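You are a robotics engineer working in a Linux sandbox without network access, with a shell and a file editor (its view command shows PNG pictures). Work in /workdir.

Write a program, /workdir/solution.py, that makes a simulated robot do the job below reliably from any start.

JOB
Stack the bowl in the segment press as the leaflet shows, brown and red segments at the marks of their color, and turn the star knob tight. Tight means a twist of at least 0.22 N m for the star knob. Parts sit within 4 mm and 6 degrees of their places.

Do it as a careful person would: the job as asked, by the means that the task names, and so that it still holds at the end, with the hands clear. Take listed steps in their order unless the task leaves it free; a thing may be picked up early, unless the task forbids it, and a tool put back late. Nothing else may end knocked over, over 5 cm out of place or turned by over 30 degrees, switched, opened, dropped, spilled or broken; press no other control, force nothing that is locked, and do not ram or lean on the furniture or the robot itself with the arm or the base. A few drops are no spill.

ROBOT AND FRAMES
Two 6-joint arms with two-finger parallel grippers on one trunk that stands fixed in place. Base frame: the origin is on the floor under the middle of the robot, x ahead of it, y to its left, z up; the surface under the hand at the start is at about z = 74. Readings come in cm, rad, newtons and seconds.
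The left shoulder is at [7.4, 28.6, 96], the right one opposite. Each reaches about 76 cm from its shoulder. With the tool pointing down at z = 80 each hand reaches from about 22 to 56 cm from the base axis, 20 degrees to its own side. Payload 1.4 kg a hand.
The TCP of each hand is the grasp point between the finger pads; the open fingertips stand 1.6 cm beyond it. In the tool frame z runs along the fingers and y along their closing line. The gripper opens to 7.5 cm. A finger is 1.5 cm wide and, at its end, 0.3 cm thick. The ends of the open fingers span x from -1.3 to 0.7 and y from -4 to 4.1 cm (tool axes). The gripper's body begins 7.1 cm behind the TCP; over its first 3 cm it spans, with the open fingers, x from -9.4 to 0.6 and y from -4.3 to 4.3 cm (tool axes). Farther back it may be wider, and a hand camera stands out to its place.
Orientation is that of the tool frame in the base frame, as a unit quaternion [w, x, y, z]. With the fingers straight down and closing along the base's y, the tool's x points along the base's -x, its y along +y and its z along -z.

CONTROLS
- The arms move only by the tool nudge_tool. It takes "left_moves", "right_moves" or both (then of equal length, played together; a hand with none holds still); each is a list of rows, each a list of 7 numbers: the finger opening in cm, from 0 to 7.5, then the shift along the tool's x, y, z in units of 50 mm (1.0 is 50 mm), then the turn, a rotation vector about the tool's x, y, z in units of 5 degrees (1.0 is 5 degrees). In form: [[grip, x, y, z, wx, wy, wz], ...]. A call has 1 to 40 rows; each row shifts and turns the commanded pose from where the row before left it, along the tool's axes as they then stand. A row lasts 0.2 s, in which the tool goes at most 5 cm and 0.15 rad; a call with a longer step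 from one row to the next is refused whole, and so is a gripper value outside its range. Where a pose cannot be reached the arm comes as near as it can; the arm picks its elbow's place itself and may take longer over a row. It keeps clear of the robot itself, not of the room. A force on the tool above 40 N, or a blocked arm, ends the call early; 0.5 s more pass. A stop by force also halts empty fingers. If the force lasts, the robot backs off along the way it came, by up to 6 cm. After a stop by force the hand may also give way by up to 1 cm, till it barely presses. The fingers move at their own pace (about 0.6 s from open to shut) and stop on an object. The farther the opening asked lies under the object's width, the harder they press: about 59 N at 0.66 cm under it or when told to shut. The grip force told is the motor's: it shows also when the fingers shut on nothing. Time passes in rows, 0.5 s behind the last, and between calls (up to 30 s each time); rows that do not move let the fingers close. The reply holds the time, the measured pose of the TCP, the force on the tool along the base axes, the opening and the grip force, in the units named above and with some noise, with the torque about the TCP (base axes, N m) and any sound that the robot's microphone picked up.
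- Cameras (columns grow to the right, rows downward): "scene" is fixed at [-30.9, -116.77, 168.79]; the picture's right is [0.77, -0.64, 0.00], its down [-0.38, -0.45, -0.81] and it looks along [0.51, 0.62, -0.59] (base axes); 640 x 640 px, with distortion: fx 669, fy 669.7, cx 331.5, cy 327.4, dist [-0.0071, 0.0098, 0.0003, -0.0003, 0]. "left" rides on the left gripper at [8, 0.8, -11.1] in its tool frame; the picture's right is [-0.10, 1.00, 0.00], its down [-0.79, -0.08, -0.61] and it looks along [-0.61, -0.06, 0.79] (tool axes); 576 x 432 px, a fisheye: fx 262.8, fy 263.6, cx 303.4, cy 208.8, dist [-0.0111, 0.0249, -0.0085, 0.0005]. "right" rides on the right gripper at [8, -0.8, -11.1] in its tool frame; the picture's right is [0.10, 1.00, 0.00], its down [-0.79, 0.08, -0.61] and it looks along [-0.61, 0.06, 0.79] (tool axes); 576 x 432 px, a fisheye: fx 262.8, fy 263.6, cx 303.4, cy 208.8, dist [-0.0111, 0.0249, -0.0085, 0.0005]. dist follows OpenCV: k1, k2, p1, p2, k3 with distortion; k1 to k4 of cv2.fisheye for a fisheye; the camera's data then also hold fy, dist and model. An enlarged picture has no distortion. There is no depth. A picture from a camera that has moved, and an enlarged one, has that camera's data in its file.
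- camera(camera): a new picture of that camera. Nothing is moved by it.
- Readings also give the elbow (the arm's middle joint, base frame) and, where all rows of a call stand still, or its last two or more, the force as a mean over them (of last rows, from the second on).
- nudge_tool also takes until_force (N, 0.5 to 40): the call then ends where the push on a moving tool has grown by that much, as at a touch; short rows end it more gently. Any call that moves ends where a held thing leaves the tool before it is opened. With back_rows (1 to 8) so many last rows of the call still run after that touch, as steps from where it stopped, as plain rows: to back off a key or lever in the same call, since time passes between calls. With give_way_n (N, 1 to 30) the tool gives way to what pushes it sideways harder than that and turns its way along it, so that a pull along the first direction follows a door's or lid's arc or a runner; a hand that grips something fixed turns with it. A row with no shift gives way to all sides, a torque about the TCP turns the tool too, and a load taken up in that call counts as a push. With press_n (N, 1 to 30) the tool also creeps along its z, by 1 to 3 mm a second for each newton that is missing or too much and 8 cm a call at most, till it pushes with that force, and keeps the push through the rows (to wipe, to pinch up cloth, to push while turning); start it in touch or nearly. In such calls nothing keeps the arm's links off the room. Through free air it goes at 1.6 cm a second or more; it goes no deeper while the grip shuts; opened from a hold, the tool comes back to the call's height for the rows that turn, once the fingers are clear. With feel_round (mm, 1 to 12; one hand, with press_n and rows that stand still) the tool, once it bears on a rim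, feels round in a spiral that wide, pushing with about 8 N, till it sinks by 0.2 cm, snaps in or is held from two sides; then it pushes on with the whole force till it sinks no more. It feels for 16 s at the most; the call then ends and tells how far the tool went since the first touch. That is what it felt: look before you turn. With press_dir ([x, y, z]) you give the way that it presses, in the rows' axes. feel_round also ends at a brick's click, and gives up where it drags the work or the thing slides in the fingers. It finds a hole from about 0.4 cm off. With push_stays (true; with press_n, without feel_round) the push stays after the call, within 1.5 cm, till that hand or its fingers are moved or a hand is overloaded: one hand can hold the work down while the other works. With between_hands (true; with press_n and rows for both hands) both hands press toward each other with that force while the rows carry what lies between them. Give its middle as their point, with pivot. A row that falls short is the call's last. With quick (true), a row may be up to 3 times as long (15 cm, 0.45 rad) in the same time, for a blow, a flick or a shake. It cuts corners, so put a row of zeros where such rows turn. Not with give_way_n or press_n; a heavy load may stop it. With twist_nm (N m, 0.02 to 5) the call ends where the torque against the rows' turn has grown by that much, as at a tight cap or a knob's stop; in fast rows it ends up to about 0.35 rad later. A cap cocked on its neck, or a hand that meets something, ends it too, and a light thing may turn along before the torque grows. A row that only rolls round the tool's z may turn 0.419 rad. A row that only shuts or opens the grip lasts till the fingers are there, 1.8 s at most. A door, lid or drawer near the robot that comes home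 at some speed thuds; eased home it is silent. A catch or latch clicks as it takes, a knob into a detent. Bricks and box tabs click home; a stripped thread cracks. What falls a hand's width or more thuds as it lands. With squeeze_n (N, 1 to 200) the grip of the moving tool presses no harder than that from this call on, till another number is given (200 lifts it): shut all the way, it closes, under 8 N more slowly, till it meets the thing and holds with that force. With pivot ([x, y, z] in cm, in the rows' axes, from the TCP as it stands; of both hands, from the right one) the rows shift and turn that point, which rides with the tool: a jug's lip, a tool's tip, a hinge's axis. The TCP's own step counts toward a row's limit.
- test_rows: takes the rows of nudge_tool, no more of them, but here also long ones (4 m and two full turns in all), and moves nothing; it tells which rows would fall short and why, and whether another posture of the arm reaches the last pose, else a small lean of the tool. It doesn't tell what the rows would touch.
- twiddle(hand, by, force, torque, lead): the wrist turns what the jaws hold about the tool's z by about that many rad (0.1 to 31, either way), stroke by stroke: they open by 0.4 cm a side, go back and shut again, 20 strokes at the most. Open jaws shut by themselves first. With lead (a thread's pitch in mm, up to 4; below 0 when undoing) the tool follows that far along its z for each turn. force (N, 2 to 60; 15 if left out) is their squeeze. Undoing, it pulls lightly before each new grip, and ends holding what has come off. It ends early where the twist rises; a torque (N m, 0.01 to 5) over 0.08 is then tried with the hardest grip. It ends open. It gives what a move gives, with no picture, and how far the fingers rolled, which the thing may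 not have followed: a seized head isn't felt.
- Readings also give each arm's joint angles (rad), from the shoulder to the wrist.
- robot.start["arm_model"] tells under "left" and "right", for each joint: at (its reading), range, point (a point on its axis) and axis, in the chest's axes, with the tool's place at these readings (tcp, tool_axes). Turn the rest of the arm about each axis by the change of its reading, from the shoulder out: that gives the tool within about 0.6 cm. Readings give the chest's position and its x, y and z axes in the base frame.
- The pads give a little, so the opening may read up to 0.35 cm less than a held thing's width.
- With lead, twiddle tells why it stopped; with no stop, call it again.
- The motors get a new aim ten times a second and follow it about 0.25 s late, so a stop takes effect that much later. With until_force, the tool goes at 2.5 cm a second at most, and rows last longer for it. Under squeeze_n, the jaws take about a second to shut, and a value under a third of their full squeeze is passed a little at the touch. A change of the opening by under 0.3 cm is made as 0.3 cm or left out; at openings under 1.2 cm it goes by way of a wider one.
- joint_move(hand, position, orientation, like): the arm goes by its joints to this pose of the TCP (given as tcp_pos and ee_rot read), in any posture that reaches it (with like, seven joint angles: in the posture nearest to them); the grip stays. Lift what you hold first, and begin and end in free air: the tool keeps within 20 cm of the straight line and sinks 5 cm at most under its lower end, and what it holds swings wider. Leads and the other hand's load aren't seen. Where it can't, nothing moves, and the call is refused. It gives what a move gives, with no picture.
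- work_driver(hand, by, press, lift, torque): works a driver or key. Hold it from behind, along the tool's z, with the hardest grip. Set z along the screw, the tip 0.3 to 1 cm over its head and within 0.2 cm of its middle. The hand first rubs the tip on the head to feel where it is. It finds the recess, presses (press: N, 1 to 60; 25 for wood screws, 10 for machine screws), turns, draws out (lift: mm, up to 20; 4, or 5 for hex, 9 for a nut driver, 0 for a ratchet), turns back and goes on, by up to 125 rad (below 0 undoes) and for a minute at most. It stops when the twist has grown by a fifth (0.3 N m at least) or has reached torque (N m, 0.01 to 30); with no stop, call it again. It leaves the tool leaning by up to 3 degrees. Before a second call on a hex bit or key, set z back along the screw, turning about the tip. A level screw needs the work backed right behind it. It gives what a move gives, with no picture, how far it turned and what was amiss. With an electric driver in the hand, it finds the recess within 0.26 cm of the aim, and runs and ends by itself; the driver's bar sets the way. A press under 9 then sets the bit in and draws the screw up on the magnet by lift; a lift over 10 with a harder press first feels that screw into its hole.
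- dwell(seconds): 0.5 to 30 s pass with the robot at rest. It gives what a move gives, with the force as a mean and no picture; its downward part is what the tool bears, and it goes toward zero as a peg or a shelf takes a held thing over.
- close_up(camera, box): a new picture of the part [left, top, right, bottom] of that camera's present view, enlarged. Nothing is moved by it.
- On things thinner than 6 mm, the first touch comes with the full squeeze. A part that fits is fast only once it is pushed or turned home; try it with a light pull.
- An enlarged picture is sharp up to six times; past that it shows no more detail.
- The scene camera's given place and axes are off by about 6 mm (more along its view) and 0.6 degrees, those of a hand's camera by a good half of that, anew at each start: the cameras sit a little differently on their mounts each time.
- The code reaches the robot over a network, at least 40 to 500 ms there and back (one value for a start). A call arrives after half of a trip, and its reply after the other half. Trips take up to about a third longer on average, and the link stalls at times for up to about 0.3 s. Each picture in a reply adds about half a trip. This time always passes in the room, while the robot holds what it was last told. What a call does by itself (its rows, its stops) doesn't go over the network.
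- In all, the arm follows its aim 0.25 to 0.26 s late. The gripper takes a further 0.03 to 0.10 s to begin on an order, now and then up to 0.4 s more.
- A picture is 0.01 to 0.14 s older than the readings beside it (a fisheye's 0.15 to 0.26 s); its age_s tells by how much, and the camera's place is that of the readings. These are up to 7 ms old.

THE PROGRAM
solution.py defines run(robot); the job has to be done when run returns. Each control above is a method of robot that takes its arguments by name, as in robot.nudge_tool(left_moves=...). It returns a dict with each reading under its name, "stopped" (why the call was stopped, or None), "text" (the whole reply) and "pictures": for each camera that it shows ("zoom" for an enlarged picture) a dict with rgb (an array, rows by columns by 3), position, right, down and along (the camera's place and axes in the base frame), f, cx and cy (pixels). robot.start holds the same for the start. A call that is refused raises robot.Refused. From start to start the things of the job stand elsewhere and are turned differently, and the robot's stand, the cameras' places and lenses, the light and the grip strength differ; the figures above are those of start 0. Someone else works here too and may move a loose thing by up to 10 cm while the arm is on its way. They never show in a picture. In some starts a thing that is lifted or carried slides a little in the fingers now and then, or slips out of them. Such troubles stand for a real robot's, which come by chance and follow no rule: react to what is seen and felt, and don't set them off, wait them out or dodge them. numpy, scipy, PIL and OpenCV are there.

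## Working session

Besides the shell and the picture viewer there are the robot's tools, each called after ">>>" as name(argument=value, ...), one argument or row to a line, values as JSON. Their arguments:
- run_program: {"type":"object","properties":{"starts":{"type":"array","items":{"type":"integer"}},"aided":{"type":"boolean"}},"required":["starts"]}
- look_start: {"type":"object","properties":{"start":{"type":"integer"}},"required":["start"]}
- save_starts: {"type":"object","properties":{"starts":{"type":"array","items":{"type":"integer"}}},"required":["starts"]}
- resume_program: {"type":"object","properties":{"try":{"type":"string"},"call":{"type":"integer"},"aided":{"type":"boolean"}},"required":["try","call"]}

Start 0 reads:
t: 0.0
left_tcp_pos: [26.51, 5.93, 98.07]
left_ee_rot: [0.002, 0.006, 1.0, -0.014]
left_force: [1.1, -0.2, 0.5]
left_torque: [0.0, 0.0, 0.04]
left_opening: 7.5
left_gripper_force: 0.0
left_joint angles: [0.761, 0.265, 0.0, 1.52, 1.333, 1.553, 0.747]
left_elbow: [12.49, 23.9, 121.5]
right_tcp_pos: [29.71, -14.98, 102.18]
right_ee_rot: [0.0, -0.006, 1.0, 0.01]
right_force: [-0.4, -0.1, -0.9]
right_torque: [0.01, 0.04, 0.0]
right_opening: 7.5
right_gripper_force: 0.0
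right_joint angles: [0.482, 0.183, 0.0, 1.459, 1.491, 1.553, 0.471]
right_elbow: [12.01, -26.79, 121.99]
chest position: [0.01, 0.0, 96.01]
chest axes: [[1.0, 0.0004, 0.0], [-0.0004, 1.0, 0.0], [0.0, 0.0, 1.0]]
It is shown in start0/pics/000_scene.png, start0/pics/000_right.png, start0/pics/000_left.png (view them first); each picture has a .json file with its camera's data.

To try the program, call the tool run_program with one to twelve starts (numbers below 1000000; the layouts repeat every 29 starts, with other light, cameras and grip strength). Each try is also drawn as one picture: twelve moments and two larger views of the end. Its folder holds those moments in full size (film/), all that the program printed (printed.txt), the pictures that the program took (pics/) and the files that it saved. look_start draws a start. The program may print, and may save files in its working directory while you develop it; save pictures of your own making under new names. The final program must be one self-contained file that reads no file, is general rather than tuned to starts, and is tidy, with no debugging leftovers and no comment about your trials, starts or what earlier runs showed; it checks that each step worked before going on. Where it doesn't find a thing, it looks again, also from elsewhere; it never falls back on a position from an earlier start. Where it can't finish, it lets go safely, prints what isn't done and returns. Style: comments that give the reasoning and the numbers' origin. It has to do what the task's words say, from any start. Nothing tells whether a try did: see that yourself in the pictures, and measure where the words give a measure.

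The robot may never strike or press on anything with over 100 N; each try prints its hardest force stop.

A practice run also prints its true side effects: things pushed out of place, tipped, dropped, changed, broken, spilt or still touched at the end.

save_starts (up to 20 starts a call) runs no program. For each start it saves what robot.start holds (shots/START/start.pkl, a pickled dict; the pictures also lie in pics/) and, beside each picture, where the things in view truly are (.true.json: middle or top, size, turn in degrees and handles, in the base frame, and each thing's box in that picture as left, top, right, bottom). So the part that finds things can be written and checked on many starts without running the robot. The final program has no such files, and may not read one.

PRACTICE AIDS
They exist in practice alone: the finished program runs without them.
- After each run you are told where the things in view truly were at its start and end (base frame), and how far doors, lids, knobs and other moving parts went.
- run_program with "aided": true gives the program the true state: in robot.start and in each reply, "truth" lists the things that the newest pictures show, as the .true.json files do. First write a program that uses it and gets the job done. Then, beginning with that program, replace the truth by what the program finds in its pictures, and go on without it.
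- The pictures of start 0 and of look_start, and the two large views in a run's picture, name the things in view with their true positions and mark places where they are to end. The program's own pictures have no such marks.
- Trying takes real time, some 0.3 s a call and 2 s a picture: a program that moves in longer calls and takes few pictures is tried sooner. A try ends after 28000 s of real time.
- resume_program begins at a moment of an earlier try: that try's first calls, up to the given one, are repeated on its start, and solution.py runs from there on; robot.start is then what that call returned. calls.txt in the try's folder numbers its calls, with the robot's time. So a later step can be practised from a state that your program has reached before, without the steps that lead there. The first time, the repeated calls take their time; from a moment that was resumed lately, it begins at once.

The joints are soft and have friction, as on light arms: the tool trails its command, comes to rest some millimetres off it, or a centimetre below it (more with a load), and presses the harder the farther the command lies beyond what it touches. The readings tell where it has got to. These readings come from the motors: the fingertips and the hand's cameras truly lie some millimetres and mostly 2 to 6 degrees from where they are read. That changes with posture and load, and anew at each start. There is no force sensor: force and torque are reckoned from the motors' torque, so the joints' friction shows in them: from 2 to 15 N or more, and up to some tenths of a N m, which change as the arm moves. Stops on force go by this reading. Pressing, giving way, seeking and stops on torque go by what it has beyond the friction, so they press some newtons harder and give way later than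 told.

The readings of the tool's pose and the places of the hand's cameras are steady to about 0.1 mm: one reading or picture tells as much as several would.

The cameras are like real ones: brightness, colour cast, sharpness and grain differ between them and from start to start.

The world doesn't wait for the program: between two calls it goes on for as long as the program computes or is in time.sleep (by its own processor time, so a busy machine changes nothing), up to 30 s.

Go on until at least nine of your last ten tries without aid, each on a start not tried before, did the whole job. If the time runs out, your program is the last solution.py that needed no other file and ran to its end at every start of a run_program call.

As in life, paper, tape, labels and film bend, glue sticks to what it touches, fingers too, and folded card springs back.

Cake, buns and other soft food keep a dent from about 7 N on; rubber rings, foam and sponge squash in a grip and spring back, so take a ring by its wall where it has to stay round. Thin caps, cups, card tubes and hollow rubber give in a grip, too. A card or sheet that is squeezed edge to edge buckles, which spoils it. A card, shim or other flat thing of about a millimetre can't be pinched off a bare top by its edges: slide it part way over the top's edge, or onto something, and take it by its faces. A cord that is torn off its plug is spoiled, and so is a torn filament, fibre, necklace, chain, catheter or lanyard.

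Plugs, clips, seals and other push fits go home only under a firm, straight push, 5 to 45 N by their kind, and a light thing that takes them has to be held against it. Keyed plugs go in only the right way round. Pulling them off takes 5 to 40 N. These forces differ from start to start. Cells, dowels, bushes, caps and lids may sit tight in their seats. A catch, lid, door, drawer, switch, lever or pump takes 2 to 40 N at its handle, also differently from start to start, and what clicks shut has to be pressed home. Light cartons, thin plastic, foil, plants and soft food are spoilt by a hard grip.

```bash
cd /workdir && ls -laR . | head -50 && cat start0/pics/*.json
```

```text
.:
total 16
drwxr-xr-x  4 agent agent 4096 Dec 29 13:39 .
drwxr-xr-x 22 root  root  4096 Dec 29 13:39 ..
drwxr-xr-x  2 agent agent 4096 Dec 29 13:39 pics
drwxr-xr-x  3 agent agent 4096 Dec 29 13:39 start0

./pics:
total 8
drwxr-xr-x 2 agent agent 4096 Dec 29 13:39 .
drwxr-xr-x 4 agent agent 4096 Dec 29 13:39 ..

./start0:
total 12
drwxr-xr-x 3 agent agent 4096 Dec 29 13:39 .
drwxr-xr-x 4 agent agent 4096 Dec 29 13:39 ..
drwxr-xr-x 2 agent agent 4096 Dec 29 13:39 pics

./start0/pics:
total 1460
drwxr-xr-x 2 agent agent   4096 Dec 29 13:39 .
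drwxr-xr-x 3 agent agent   4096 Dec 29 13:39 ..
-rw-r--r-- 1 agent agent    273 Jan  1  1970 000_left.json
-rw-r--r-- 1 agent agent 429869 Jan  1  1970 000_left.png
-rw-r--r-- 1 agent agent    273 Jan  1  1970 000_right.json
-rw-r--r-- 1 agent agent 351838 Jan  1  1970 000_right.png
-rw-r--r-- 1 agent agent    277 Jan  1  1970 000_scene.json
-rw-r--r-- 1 agent agent 690118 Jan  1  1970 000_scene.png
{"position": [18.38, 7.15, 109.13], "right": [0.1105, 0.9935, -0.0281], "down": [0.784, -0.0698, 0.6169], "along": [0.6109, -0.0902, -0.7866], "f": 262.8, "cx": 303.4, "cy": 208.8, "fy": 263.6, "dist": [-0.0111, 0.0249, -0.0085, 0.0005], "model": "fisheye", "age_s": 0.224}{"position": [21.7, -15.98, 113.32], "right": [-0.1098, 0.9938, 0.0196], "down": [0.7864, 0.0748, 0.6132], "along": [0.6079, 0.0827, -0.7896], "f": 262.8, "cx": 303.4, "cy": 208.8, "fy": 263.6, "dist": [-0.0111, 0.0249, -0.0085, 0.0005], "model": "fisheye", "age_s": 0.212}{"position": [-30.9, -116.77, 168.79], "right": [0.7705, -0.6375, 0.0], "down": [-0.3759, -0.4543, -0.8076], "along": [0.5148, 0.6222, -0.5897], "f": 669.0, "cx": 331.5, "cy": 327.4, "fy": 669.7, "dist": [-0.0071, 0.0098, 0.0003, -0.0003, 0], "model": "radial", "age_s": 0.038}
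```

View /workdir/start0/pics/000_scene.png

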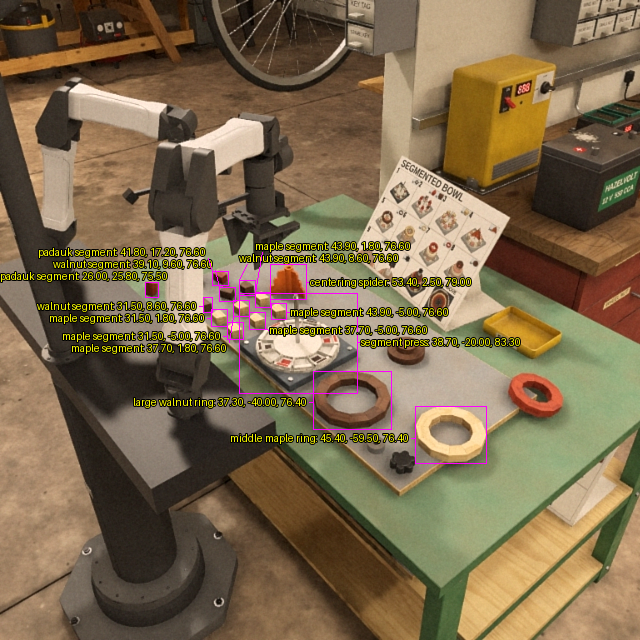

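View /workdir/start0/pics/000_right.png

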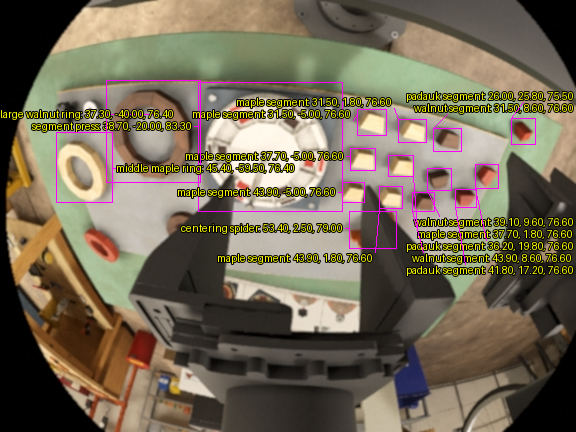

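View /workdir/start0/pics/000_left.png

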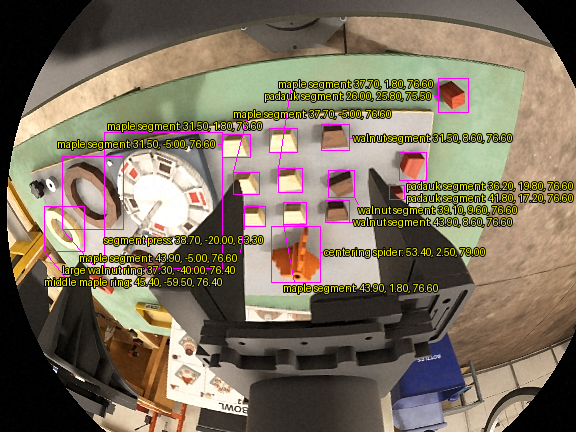

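>>> save_starts(
  starts=[0,1,2,3,4,5,6,7,8,9,10,11,12,13,14,15,16,17,18,19],
)

```text
shots/0: start.pkl, pics/000_scene.true.json, pics/000_right.true.json, pics/000_left.true.json
shots/1: start.pkl, pics/000_scene.true.json, pics/000_right.true.json, pics/000_left.true.json
shots/2: start.pkl, pics/000_scene.true.json, pics/000_right.true.json, pics/000_left.true.json
shots/3: start.pkl, pics/000_scene.true.json, pics/000_right.true.json, pics/000_left.true.json
shots/4: start.pkl, pics/000_scene.true.json, pics/000_right.true.json, pics/000_left.true.json
shots/5: start.pkl, pics/000_scene.true.json, pics/000_right.true.json, pics/000_left.true.json
shots/6: start.pkl, pics/000_scene.true.json, pics/000_right.true.json, pics/000_left.true.json
shots/7: start.pkl, pics/000_scene.true.json, pics/000_right.true.json, pics/000_left.true.json
shots/8: start.pkl, pics/000_scene.true.json, pics/000_right.true.json, pics/000_left.true.json
shots/9: start.pkl, pics/000_scene.true.json, pics/000_right.true.json, pics/000_left.true.json
shots/10: start.pkl, pics/000_scene.true.json, pics/000_right.true.json, pics/000_left.true.json
shots/11: start.pkl, pics/000_scene.true.json, pics/000_right.true.json, pics/000_left.true.json
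shots/12: start.pkl, pics/000_scene.true.json, pics/000_right.true.json, pics/000_left.true.json
shots/13: start.pkl, pics/000_scene.true.json, pics/000_right.true.json, pics/000_left.true.json
shots/14: start.pkl, pics/000_scene.true.json, pics/000_right.true.json, pics/000_left.true.json
shots/15: start.pkl, pics/000_scene.true.json, pics/000_right.true.json, pics/000_left.true.json
shots/16: start.pkl, pics/000_scene.true.json, pics/000_right.true.json, pics/000_left.true.json
shots/17: start.pkl, pics/000_scene.true.json, pics/000_right.true.json, pics/000_left.true.json
shots/18: start.pkl, pics/000_scene.true.json, pics/000_right.true.json, pics/000_left.true.json
shots/19: start.pkl, pics/000_scene.true.json, pics/000_right.true.json, pics/000_left.true.json
```

```bash
cd /workdir && nproc && free -g && python3 -c "import cv2, numpy, scipy, PIL; print(cv2.__version__, numpy.__version__, scipy.__version__, PIL.__version__)"; python3 --version; pip list 2>/dev/null
```

```text
2
               total        used        free      shared  buff/cache   available
Mem:               3           0           3           0           0           3
Swap:              0           0           0
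4.12.0 2.3.5 1.16.1 12.3.0
Python 3.13.15
```

>>> save_starts(
  starts=[20,21,22,23,24,25,26,27,28],
)

```text
shots/20: start.pkl, pics/000_scene.true.json, pics/000_right.true.json, pics/000_left.true.json
shots/21: start.pkl, pics/000_scene.true.json, pics/000_right.true.json, pics/000_left.true.json
shots/22: start.pkl, pics/000_scene.true.json, pics/000_right.true.json, pics/000_left.true.json
shots/23: start.pkl, pics/000_scene.true.json, pics/000_right.true.json, pics/000_left.true.json
shots/24: start.pkl, pics/000_scene.true.json, pics/000_right.true.json, pics/000_left.true.json
shots/25: start.pkl, pics/000_scene.true.json, pics/000_right.true.json, pics/000_left.true.json
shots/26: start.pkl, pics/000_scene.true.json, pics/000_right.true.json, pics/000_left.true.json
shots/27: start.pkl, pics/000_scene.true.json, pics/000_right.true.json, pics/000_left.true.json
shots/28: start.pkl, pics/000_scene.true.json, pics/000_right.true.json, pics/000_left.true.json
```

```bash
cd /workdir && ls -la shots/0 shots/0/pics && cat shots/0/pics/000_scene.true.json && python3 -c "
import pickle
s=pickle.load(open('shots/0/start.pkl','rb'))
for k,v in s.items():
    if k=='pictures':
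        for c,p in v.items():
            print(c,{a:(b if a!='rgb' else b.shape) for a,b in p.items()})
    else: print(k,':',v)
"
```

```text
shots/0:
total 2676
drwxr-xr-x  3 agent agent    4096 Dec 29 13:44 .
drwxr-xr-x 31 agent agent    4096 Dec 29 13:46 ..
drwxr-xr-x  2 agent agent    4096 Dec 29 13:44 pics
-rw-r--r--  1 agent agent 2726723 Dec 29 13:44 start.pkl

shots/0/pics:
total 1460
drwxr-xr-x 2 agent agent   4096 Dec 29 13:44 .
drwxr-xr-x 3 agent agent   4096 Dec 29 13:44 ..
-rw-r--r-- 1 agent agent    273 Jan  1  1970 000_left.json
-rw-r--r-- 1 agent agent 422157 Jan  1  1970 000_left.png
-rw-r--r-- 1 agent agent   2667 Jan  1  1970 000_left.true.json
-rw-r--r-- 1 agent agent    273 Jan  1  1970 000_right.json
-rw-r--r-- 1 agent agent 334822 Jan  1  1970 000_right.png
-rw-r--r-- 1 agent agent   2668 Jan  1  1970 000_right.true.json
-rw-r--r-- 1 agent agent    277 Jan  1  1970 000_scene.json
-rw-r--r-- 1 agent agent 700106 Jan  1  1970 000_scene.png
-rw-r--r-- 1 agent agent   2642 Jan  1  1970 000_scene.true.json
{"time_s": 0.0, "things": [{"name": "segment press", "centre": [38.7, -20.0, 83.3], "size": [19.0, 19.0, 15.7], "yaw": -90.0, "tilt": 0, "foot_top_z": [75.5, 91.2], "box": [239, 293, 357, 393]}, {"name": "maple segment", "centre": [31.5, -5.0, 76.6], "size": [3.7, 2.4, 2.2], "yaw": -95.0, "tilt": 0, "foot_top_z": [75.5, 77.7], "box": [227, 322, 243, 339]}, {"name": "walnut segment", "centre": [31.5, 8.6, 76.6], "size": [3.7, 2.4, 2.2], "yaw": -88.0, "tilt": 0, "foot_top_z": [75.5, 77.7], "box": [203, 297, 212, 312]}, {"name": "maple segment", "centre": [31.5, 1.8, 76.6], "size": [3.7, 2.4, 2.2], "yaw": -92.0, "tilt": 0, "foot_top_z": [75.5, 77.7], "box": [211, 309, 227, 326]}, {"name": "padauk segment", "centre": [26.0, 25.8, 75.5], "size": [3.7, 2.4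, 2.2], "yaw": -153.0, "tilt": 90, "foot_top_z": [73.4, 77.5], "box": [145, 282, 158, 297]}, {"name": "maple segment", "centre": [37.7, -5.0, 76.6], "size": [3.7, 2.4, 2.2], "yaw": -89.0, "tilt": 0, "foot_top_z": [75.5, 77.7], "box": [249, 312, 265, 329]}, {"name": "walnut segment", "centre": [39.1, 9.6, 76.6], "size": [3.7, 2.4, 2.2], "yaw": 113.0, "tilt": 0, "foot_top_z": [75.5, 77.7], "box": [219, 287, 235, 301]}, {"name": "maple segment", "centre": [37.7, 1.8, 76.6], "size": [3.7, 2.4, 2.2], "yaw": -86.0, "tilt": 0, "foot_top_z": [75.5, 77.7], "box": [233, 300, 249, 316]}, {"name": "padauk segment", "centre": [36.2, 19.8, 76.6], "size": [3.7, 2.4, 2.2], "yaw": -17.0, "tilt": 0, "foot_top_z": [75.5, 77.7]}, {"name": "maple segment", "centre": [43.9, -5.0, 76.6], "size": [3.7, 2.4, 2.2], "yaw": -94.0, "tilt": 0, "foot_top_z": [75.5, 77.7], "box": [271, 303, 286, 319]}, {"name": "walnut segment", "centre": [43.9, 8.6, 76.6], "size": [3.7, 2.4, 2.2], "yaw": -87.0, "tilt": 0, "foot_top_z": [75.5, 77.7], "box": [239, 280, 255, 295]}, {"name": "maple segment", "centre": [43.9, 1.8, 76.6], "size": [3.7, 2.4, 2.2], "yaw": -91.0, "tilt": 0, "foot_top_z": [75.5, 77.7], "box": [255, 292, 270, 307]}, {"name": "padauk segment", "centre": [41.8, 17.2, 76.6], "size": [3.7, 2.4, 2.2], "yaw": 99.0, "tilt": 0, "foot_top_z": [75.5, 77.7], "box": [212, 271, 228, 285]}, {"name": "centering spider", "centre": [53.4, 2.5, 79.0], "size": [7.9, 9.2, 7.1], "yaw": 40.0, "tilt": 0, "foot_top_z": [75.5, 82.6], "box": [270, 264, 306, 299]}, {"name": "large walnut ring", "centre": [37.3, -40.0, 76.4], "size": [15.2, 15.2, 1.9], "yaw": -90.0, "tilt": 0, "foot_top_z": [75.5, 77.4], "box": [313, 371, 391, 429]}, {"name": "middle maple ring", "centre": [45.4, -59.5, 76.4], "size": [13.0, 13.0, 1.9], "yaw":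 -35.0, "tilt": 0, "foot_top_z": [75.5, 77.4], "box": [415, 406, 486, 463]}]}stopped : None
text : t: 0.0
left_tcp_pos: [26.51, 5.93, 98.07]
left_ee_rot: [0.002, 0.006, 1.0, -0.014]
left_force: [1.1, -0.2, 0.5]
left_torque: [0.0, 0.0, 0.04]
left_opening: 7.5
left_gripper_force: 0.0
left_joint angles: [0.761, 0.265, 0.0, 1.52, 1.333, 1.553, 0.747]
left_elbow: [12.49, 23.9, 121.5]
right_tcp_pos: [29.71, -14.98, 102.18]
right_ee_rot: [0.0, -0.006, 1.0, 0.01]
right_force: [-0.4, -0.1, -0.9]
right_torque: [0.01, 0.04, 0.0]
right_opening: 7.5
right_gripper_force: 0.0
right_joint angles: [0.482, 0.183, 0.0, 1.459, 1.491, 1.553, 0.471]
right_elbow: [12.01, -26.79, 121.99]
chest position: [0.01, 0.0, 96.01]
chest axes: [[1.0, 0.0004, 0.0], [-0.0004, 1.0, 0.0], [0.0, 0.0, 1.0]]
t : 0.0
left_tcp_pos : [26.51, 5.93, 98.07]
left_ee_rot : [0.002, 0.006, 1.0, -0.014]
left_force : [1.1, -0.2, 0.5]
left_torque : [0.0, 0.0, 0.04]
left_opening : 7.5
left_gripper_force : 0.0
left_joint angles : [0.761, 0.265, 0.0, 1.52, 1.333, 1.553, 0.747]
left_elbow : [12.49, 23.9, 121.5]
right_tcp_pos : [29.71, -14.98, 102.18]
right_ee_rot : [0.0, -0.006, 1.0, 0.01]
right_force : [-0.4, -0.1, -0.9]
right_torque : [0.01, 0.04, 0.0]
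right_opening : 7.5
right_gripper_force : 0.0
right_joint angles : [0.482, 0.183, 0.0, 1.459, 1.491, 1.553, 0.471]
right_elbow : [12.01, -26.79, 121.99]
chest position : [0.01, 0.0, 96.01]
chest axes : [[1.0, 0.0004, 0.0], [-0.0004, 1.0, 0.0], [0.0, 0.0, 1.0]]
scene {'position': array([ -30.9 , -116.77,  168.79]), 'right': array([ 0.7705, -0.6375,  0.    ]), 'down': array([-0.3759, -0.4543, -0.8076]), 'along': array([ 0.5148,  0.6222, -0.5897]), 'f': 669.0, 'cx': 331.5, 'cy': 327.4, 'fy': 669.7, 'dist': array([-0.0071,  0.0098,  0.0003, -0.0003,  0.    ]), 'model': 'radial', 'age_s': 0.038, 'rgb': (640, 640, 3)}
right {'position': array([ 21.7 , -15.98, 113.32]), 'right': array([-0.1098,  0.9938,  0.0196]), 'down': array([0.7864, 0.0748, 0.6132]), 'along': array([ 0.6079,  0.0827, -0.7896]), 'f': 262.8, 'cx': 303.4, 'cy': 208.8, 'fy': 263.6, 'dist': array([-0.0111,  0.0249, -0.0085,  0.0005]), 'model': 'fisheye', 'age_s': 0.212, 'rgb': (432, 576, 3)}
left {'position': array([ 18.38,   7.15, 109.13]), 'right': array([ 0.1105,  0.9935, -0.0281]), 'down': array([ 0.784 , -0.0698,  0.6169]), 'along': array([ 0.6109, -0.0902, -0.7866]), 'f': 262.8, 'cx': 303.4, 'cy': 208.8, 'fy': 263.6, 'dist': array([-0.0111,  0.0249, -0.0085,  0.0005]), 'model': 'fisheye', 'age_s': 0.224, 'rgb': (432, 576, 3)}
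arm_model : {'left': {'at': [0.76061, 0.26546, 0.00017, 1.52088, 1.33291, 1.55264, 0.74735], 'range': [[-2.58309, 3.01942], [-1.53589, 2.05949], [0.0, 0.0], [0.03491, 3.05433], [-1.53589, 1.53589], [0.03491, 3.10669], [-2.05949, 2.05949]], 'point': [[6.0, 30.0, -4.09], [7.45, 28.62, 0.0], [7.45, 28.62, 0.0], [12.46, 23.85, 25.48], [30.73, 6.46, 26.1], [33.71, 3.63, 18.79], [30.87, 6.25, 15.17]], 'axis': [[0.0, 0.0, -1.0], [0.6894, 0.7244, 0.0], [0.0, 0.0, 0.0], [0.6894, 0.7244, 0.0], [0.6894, 0.7244, 0.0], [0.7242, -0.6892, 0.0224], [-0.0037, 0.0285, 0.9996]], 'slides': [False, False, False, False, False, False, False], 'tcp': [26.51, 5.93, 2.06], 'tool_axes': [[-0.9999, 0.0134, -0.0041], [0.0135, 0.9995, -0.0285], [0.0037, -0.0285, -0.9996]]}, 'right': {'at': [0.48258, 0.18326, 0.0, 1.45875, 1.49086, 1.55334, 0.47072], 'range': [[-2.58309, 3.01942], [-1.53589, 2.05949], [0.0, 0.0], [0.03491, 3.05433], [-1.53589, 1.53589], [0.03491, 3.10669], [-2.05949, 2.05949]], 'point': [[6.0, -30.0, -4.09], [7.77, -29.07, 0.0], [7.77, -29.07, 0.0], [12.03, -26.84, 25.96], [34.06, -15.3, 30.2], [37.62, -13.44, 22.83], [34.12, -15.2, 19.27]], 'axis': [[0.0, 0.0, 1.0], [-0.4641, 0.8858, 0.0], [0.0, 0.0, 0.0], [-0.4641, 0.8858, 0.0], [-0.4641, 0.8858, 0.0], [-0.8858, -0.4641, -0.0088], [-0.0004, 0.0196, -0.9998]], 'slides': [False, False, False, False, False, False, False], 'tcp': [29.71, -15.0, 6.17], 'tool_axes': [[-0.9999, -0.012, 0.0001], [-0.012, 0.9997, 0.0196], [-0.0004, 0.0196, -0.9998]]}}
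```

```bash
cd /workdir && cat > solution.py <<'EOF'
import numpy as np
def run(robot):
    r = robot.close_up(camera="scene", box=[355,145,515,335])
    print(r['text'])
    print({k:(v if k!='rgb' else v.shape) for k,v in r['pictures']['zoom'].items()})
    r = robot.close_up(camera="scene", box=[370,150,470,250])
    r = robot.close_up(camera="scene", box=[410,180,510,280])
    r = robot.close_up(camera="scene", box=[360,210,460,310])
    r = robot.close_up(camera="scene", box=[400,230,500,330])
    r = robot.close_up(camera="scene", box=[235,280,365,410])
    r = robot.close_up(camera="scene", box=[330,390,450,510])
    r = robot.close_up(camera="scene", box=[370,300,570,450])
    r = robot.close_up(camera="scene", box=[200,250,320,350])
    r = robot.close_up(camera="right", box=[190,70,350,230])
    r = robot.close_up(camera="left", box=[200,100,440,300])
    r = robot.close_up(camera="left", box=[160,290,320,430])
    print(r['text'])
    print(dir(robot))
EOF
python3 - <<'EOF'
from PIL import Image
ims=[Image.open(f'/workdir/shots/{i}/pics/000_scene.png') for i in range(29)]
for k in range(0,29,6):
    W=Image.new('RGB',(1920,1280))
    for j,im in enumerate(ims[k:k+6]):
        W.paste(im,((j%3)*640,(j//3)*640))
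    W.save(f'/tmp/m{k//6}.png')
EOF
```

```text
(no output)
```

>>> run_program(
  starts=[0],
  aided=true,
)

```text
start 0: the program ran to its end; ended at 1 s after 12 calls; force stops 0; side effects: none; picture: runs/003_start0/film.png
truly, at the start (base frame, cm): segment press middle [38.7, -20.0, 83.3], turned -90.0 degrees; maple segment middle [31.5, -5.0, 76.6], turned -95.0 degrees; walnut segment middle [31.5, 8.6, 76.6], turned -88.0 degrees; maple segment middle [31.5, 1.8, 76.6], turned -92.0 degrees; padauk segment middle [26.0, 25.8, 75.5], turned -153.0 degrees; maple segment middle [37.7, -5.0, 76.6], turned -89.0 degrees; walnut segment middle [39.1, 9.6, 76.6], turned 113.0 degrees; maple segment middle [37.7, 1.8, 76.6], turned -86.0 degrees; padauk segment middle [36.2, 19.8, 76.6], turned -17.0 degrees; maple segment middle [43.9, -5.0, 76.6], turned -94.0 degrees; walnut segment middle [43.9, 8.6, 76.6], turned -87.0 degrees; maple segment middle [43.9, 1.8, 76.6], turned -91.0 degrees; padauk segment middle [41.8, 17.2, 76.6], turned 99.0 degrees; centering spider middle [53.4, 2.5, 79.0], turned 40.0 degrees; large walnut ring middle [37.3, -40.0, 76.4], turned -90.0 degrees; middle maple ring middle [45.4, -59.5, 76.4], turned -35.0 degrees
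truly, at the end (base frame, cm): segment press middle [38.7, -20.0, 83.3], turned -90.0 degrees; maple segment middle [31.5, -5.0, 76.6], turned -95.0 degrees; walnut segment middle [31.5, 8.6, 76.6], turned -88.0 degrees; maple segment middle [31.5, 1.8, 76.6], turned -92.0 degrees; padauk segment middle [26.0, 25.8, 75.5], turned -153.0 degrees; maple segment middle [37.7, -5.0, 76.6], turned -89.0 degrees; walnut segment middle [39.1, 9.6, 76.6], turned 113.0 degrees; maple segment middle [37.7, 1.8, 76.6], turned -86.0 degrees; padauk segment middle [36.2, 19.8, 76.6], turned -17.0 degrees; maple segment middle [43.9, -5.0, 76.6], turned -94.0 degrees; walnut segment middle [43.9, 8.6, 76.6], turned -87.0 degrees; maple segment middle [43.9, 1.8, 76.6], turned -91.0 degrees; padauk segment middle [41.8, 17.2, 76.6], turned 99.0 degrees; centering spider middle [53.4, 2.5, 79.0], turned 40.0 degrees; large walnut ring middle [37.3, -40.0, 76.4], turned -90.0 degrees; middle maple ring middle [45.4, -59.5, 76.4], turned -35.0 degrees
3.37 times; it has an f, cx and cy of its own
{'position': array([ -30.9 , -116.77,  168.79]), 'right': array([ 0.7705, -0.6375,  0.    ]), 'down': array([-0.3759, -0.4543, -0.8076]), 'along': array([ 0.5148,  0.6222, -0.5897]), 'f': 2253.4, 'cx': -29.1, 'cy': 614.4, 'age_s': 0.042, 'rgb': (640, 640, 3)}
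2.25 times; it has an f, cx and cy of its own
['Refused', '__class__', '__delattr__', '__dict__', '__dir__', '__doc__', '__eq__', '__firstlineno__', '__format__', '__ge__', '__getattr__', '__getattribute__', '__getstate__', '__gt__', '__hash__', '__init__', '__init_subclass__', '__le__', '__lt__', '__module__', '__ne__', '__new__', '__reduce__', '__reduce_ex__', '__repr__', '__setattr__', '__sizeof__', '__static_attributes__', '__str__', '__subclasshook__', '__weakref__', '_answer', '_n', 'start']
```

```bash
cd /workdir && ls -R runs/003_start0 && cat runs/003_start0/calls.txt
```

```text
runs/003_start0:
calls.txt
film
film.png
pics
printed.txt
solution.py

runs/003_start0/film:
00_0s.png
01_0s.png
02_0s.png
03_0s.png
04_0s.png
05_0s.png
06_1s.png
07_1s.png
08_1s.png
09_1s.png
10_1s.png
11_1s.png

runs/003_start0/pics:
000_left.json
000_left.png
000_right.json
000_right.png
000_scene.json
000_scene.png
001_zoom.json
001_zoom.png
002_zoom.json
002_zoom.png
003_zoom.json
003_zoom.png
004_zoom.json
004_zoom.png
005_zoom.json
005_zoom.png
006_zoom.json
006_zoom.png
007_zoom.json
007_zoom.png
008_zoom.json
008_zoom.png
009_zoom.json
009_zoom.png
010_zoom.json
010_zoom.png
011_zoom.json
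011_zoom.png
012_zoom.json
012_zoom.png
1 0.1 s close_up
2 0.2 s close_up
3 0.3 s close_up
4 0.4 s close_up
5 0.5 s close_up
6 0.7 s close_up
7 0.8 s close_up
8 0.9 s close_up
9 1.0 s close_up
10 1.1 s close_up
11 1.2 s close_up
12 1.4 s close_up
```

View /tmp/m0.png

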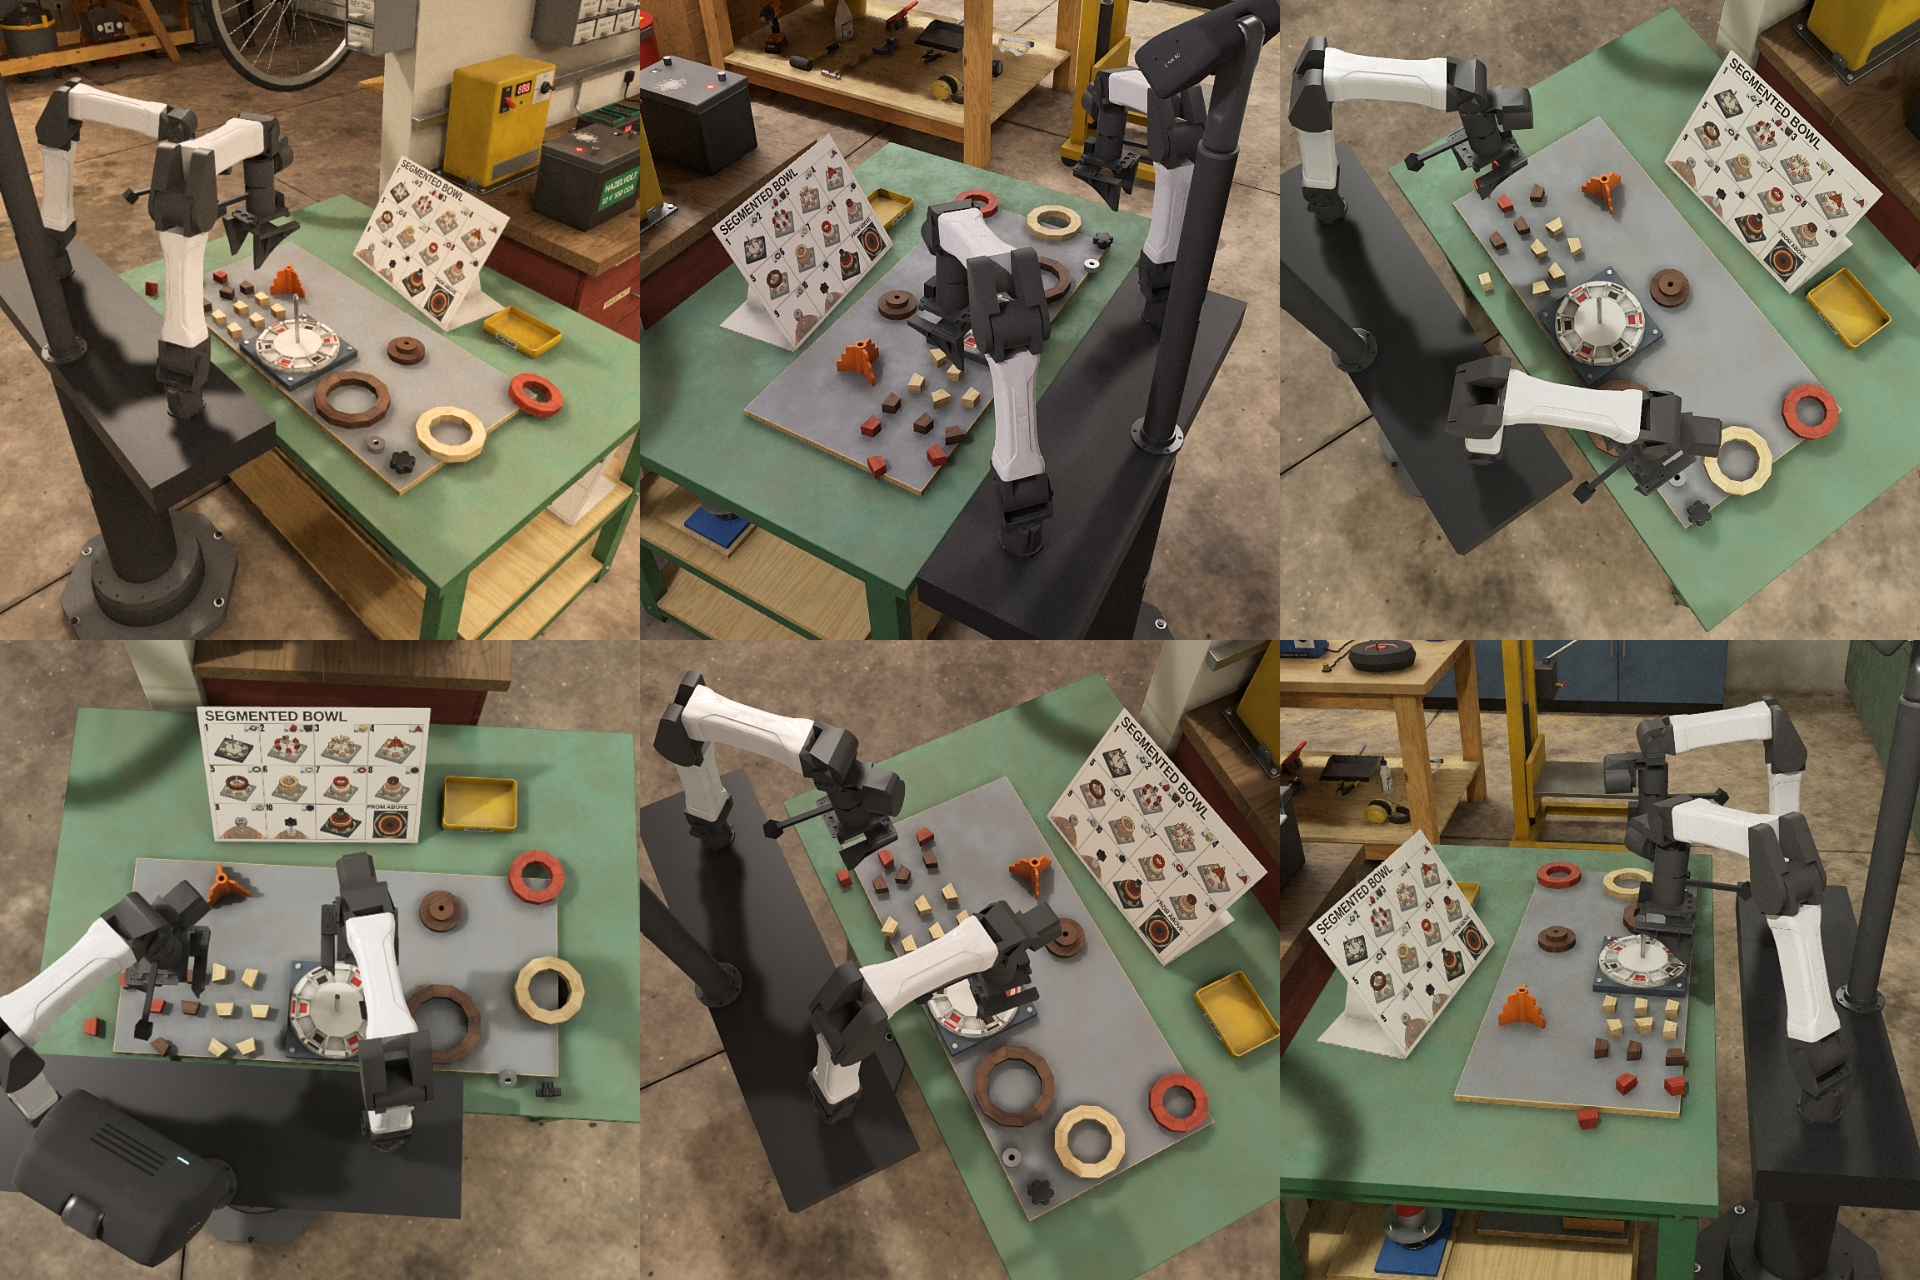

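View /workdir/runs/003_start0/pics/001_zoom.png

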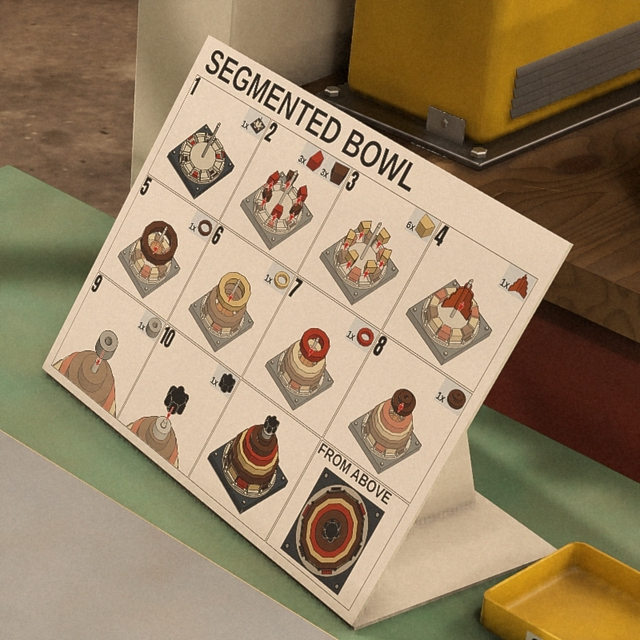

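```bash
cd /workdir && cat > solution.py <<'EOF'
import numpy as np
def run(robot):
    for box in ([195,60,435,210],[200,80,320,160],[315,80,435,160],[200,125,320,205],[315,125,435,205],[280,310,390,420],[480,400,600,480],[400,220,590,400]):
        r = robot.close_up(camera="scene", box=box)
EOF
python3 - <<'EOF'
from PIL import Image
ims=[Image.open(f'/workdir/runs/003_start0/pics/{i:03d}_zoom.png') for i in range(6,12)]
W=Image.new('RGB',(1920,1280))
for j,im in enumerate(ims):
    W.paste(im,((j%3)*640,(j//3)*640))
W.save(f'/tmp/a.png')
EOF
```

```text
(no output)
```

>>> run_program(
  starts=[3],
)

```text
start 3: the program ran to its end; ended at 1 s after 8 calls; force stops 0; side effects: none; picture: runs/004_start3/film.png
truly, at the start (base frame, cm): segment press middle [28.7, -20.0, 83.3], turned -90.0 degrees; maple segment middle [20.7, -3.1, 76.6], turned -65.0 degrees; walnut segment middle [20.0, 13.4, 76.6], turned 50.0 degrees; maple segment middle [20.1, 2.6, 76.6], turned -121.0 degrees; padauk segment middle [23.1, 27.8, 75.1], turned 2.0 degrees; maple segment middle [27.7, -5.0, 76.6], turned -89.0 degrees; walnut segment middle [27.7, 8.6, 76.6], turned -93.0 degrees; maple segment middle [27.7, 1.8, 76.6], turned -86.0 degrees; padauk segment middle [27.7, 15.4, 76.6], turned -90.0 degrees; maple segment middle [34.4, -2.5, 76.6], turned 161.0 degrees; walnut segment middle [33.9, 8.6, 76.6], turned -87.0 degrees; maple segment middle [34.9, 3.5, 76.6], turned 0.0 degrees; padauk segment middle [32.4, 21.5, 76.6], turned -154.0 degrees; centering spider middle [51.6, 4.7, 79.0], turned 138.0 degrees; large walnut ring middle [27.3, -40.0, 76.4], turned -90.0 degrees; middle maple ring middle [35.1, -60.9, 76.4], turned -165.0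 degrees
truly, at the end (base frame, cm): segment press middle [28.7, -20.0, 83.3], turned -90.0 degrees; maple segment middle [20.7, -3.1, 76.6], turned -65.0 degrees; walnut segment middle [20.0, 13.4, 76.6], turned 50.0 degrees; maple segment middle [20.1, 2.6, 76.6], turned -121.0 degrees; padauk segment middle [23.1, 27.8, 75.1], turned 2.0 degrees; maple segment middle [27.7, -5.0, 76.6], turned -89.0 degrees; walnut segment middle [27.7, 8.6, 76.6], turned -93.0 degrees; maple segment middle [27.7, 1.8, 76.6], turned -86.0 degrees; padauk segment middle [27.7, 15.4, 76.6], turned -90.0 degrees; maple segment middle [34.4, -2.5, 76.6], turned 161.0 degrees; walnut segment middle [33.9, 8.6, 76.6], turned -87.0 degrees; maple segment middle [34.9, 3.5, 76.6], turned 0.0 degrees; padauk segment middle [32.4, 21.5, 76.6], turned -154.0 degrees; centering spider middle [51.6, 4.7, 79.0], turned 138.0 degrees; large walnut ring middle [27.3, -40.0, 76.4], turned -90.0 degrees; middle maple ring middle [35.1, -60.9, 76.4], turned -165.0 degrees
```

View /tmp/a.png

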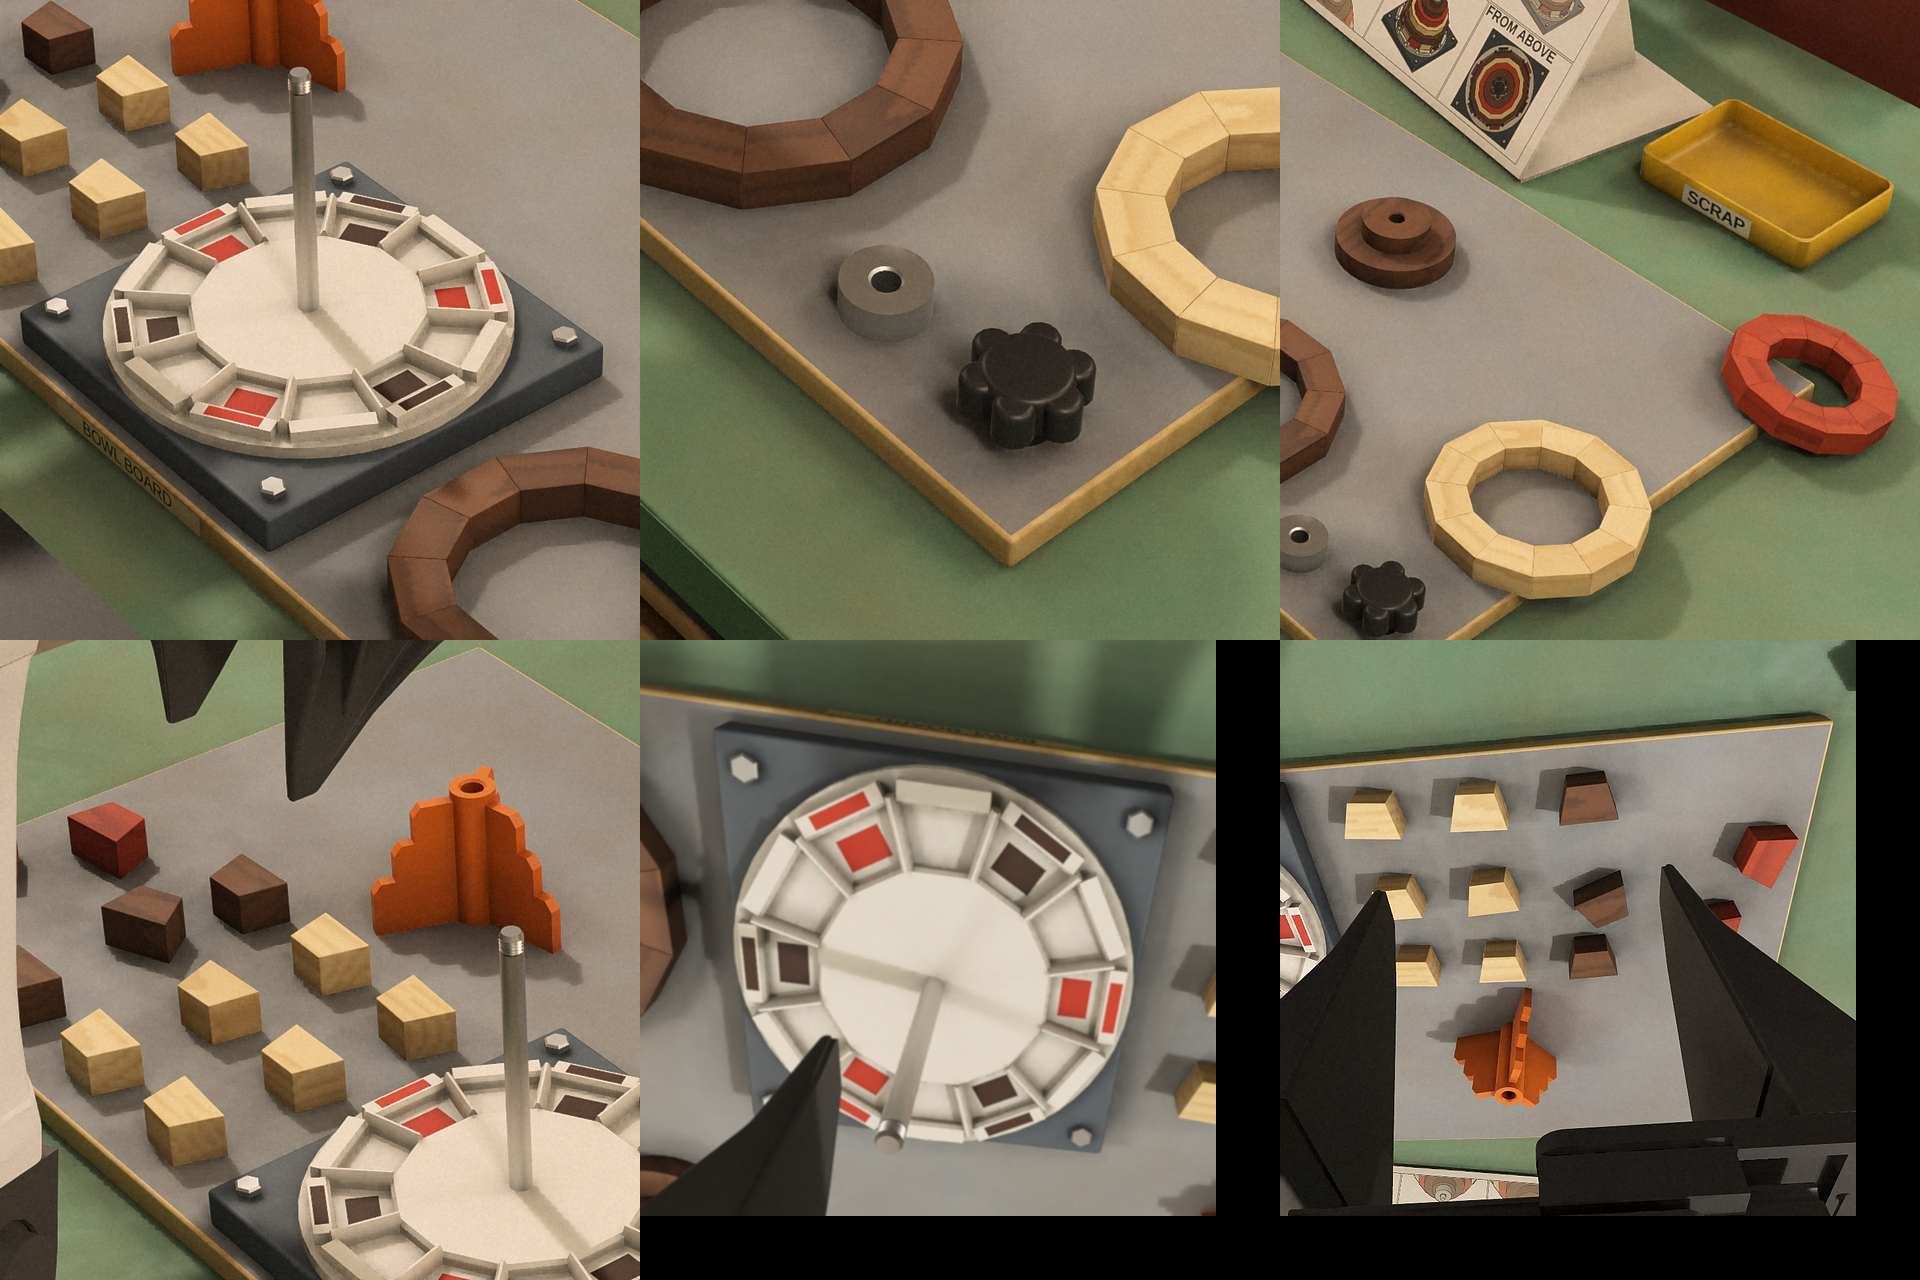

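```bash
cd /workdir && python3 - <<'EOF'
from PIL import Image
ims=[Image.open(f'/workdir/runs/004_start3/pics/{i:03d}_zoom.png') for i in range(2,8)]
print([im.size for im in ims])
W=Image.new('RGB',(1920,1280))
for j,im in enumerate(ims):
    W.paste(im,((j%3)*640,(j//3)*640))
W.save(f'/tmp/a.png')
EOF
```

```text
[(640, 640), (640, 640), (640, 640), (640, 640), (640, 640), (640, 640)]
```

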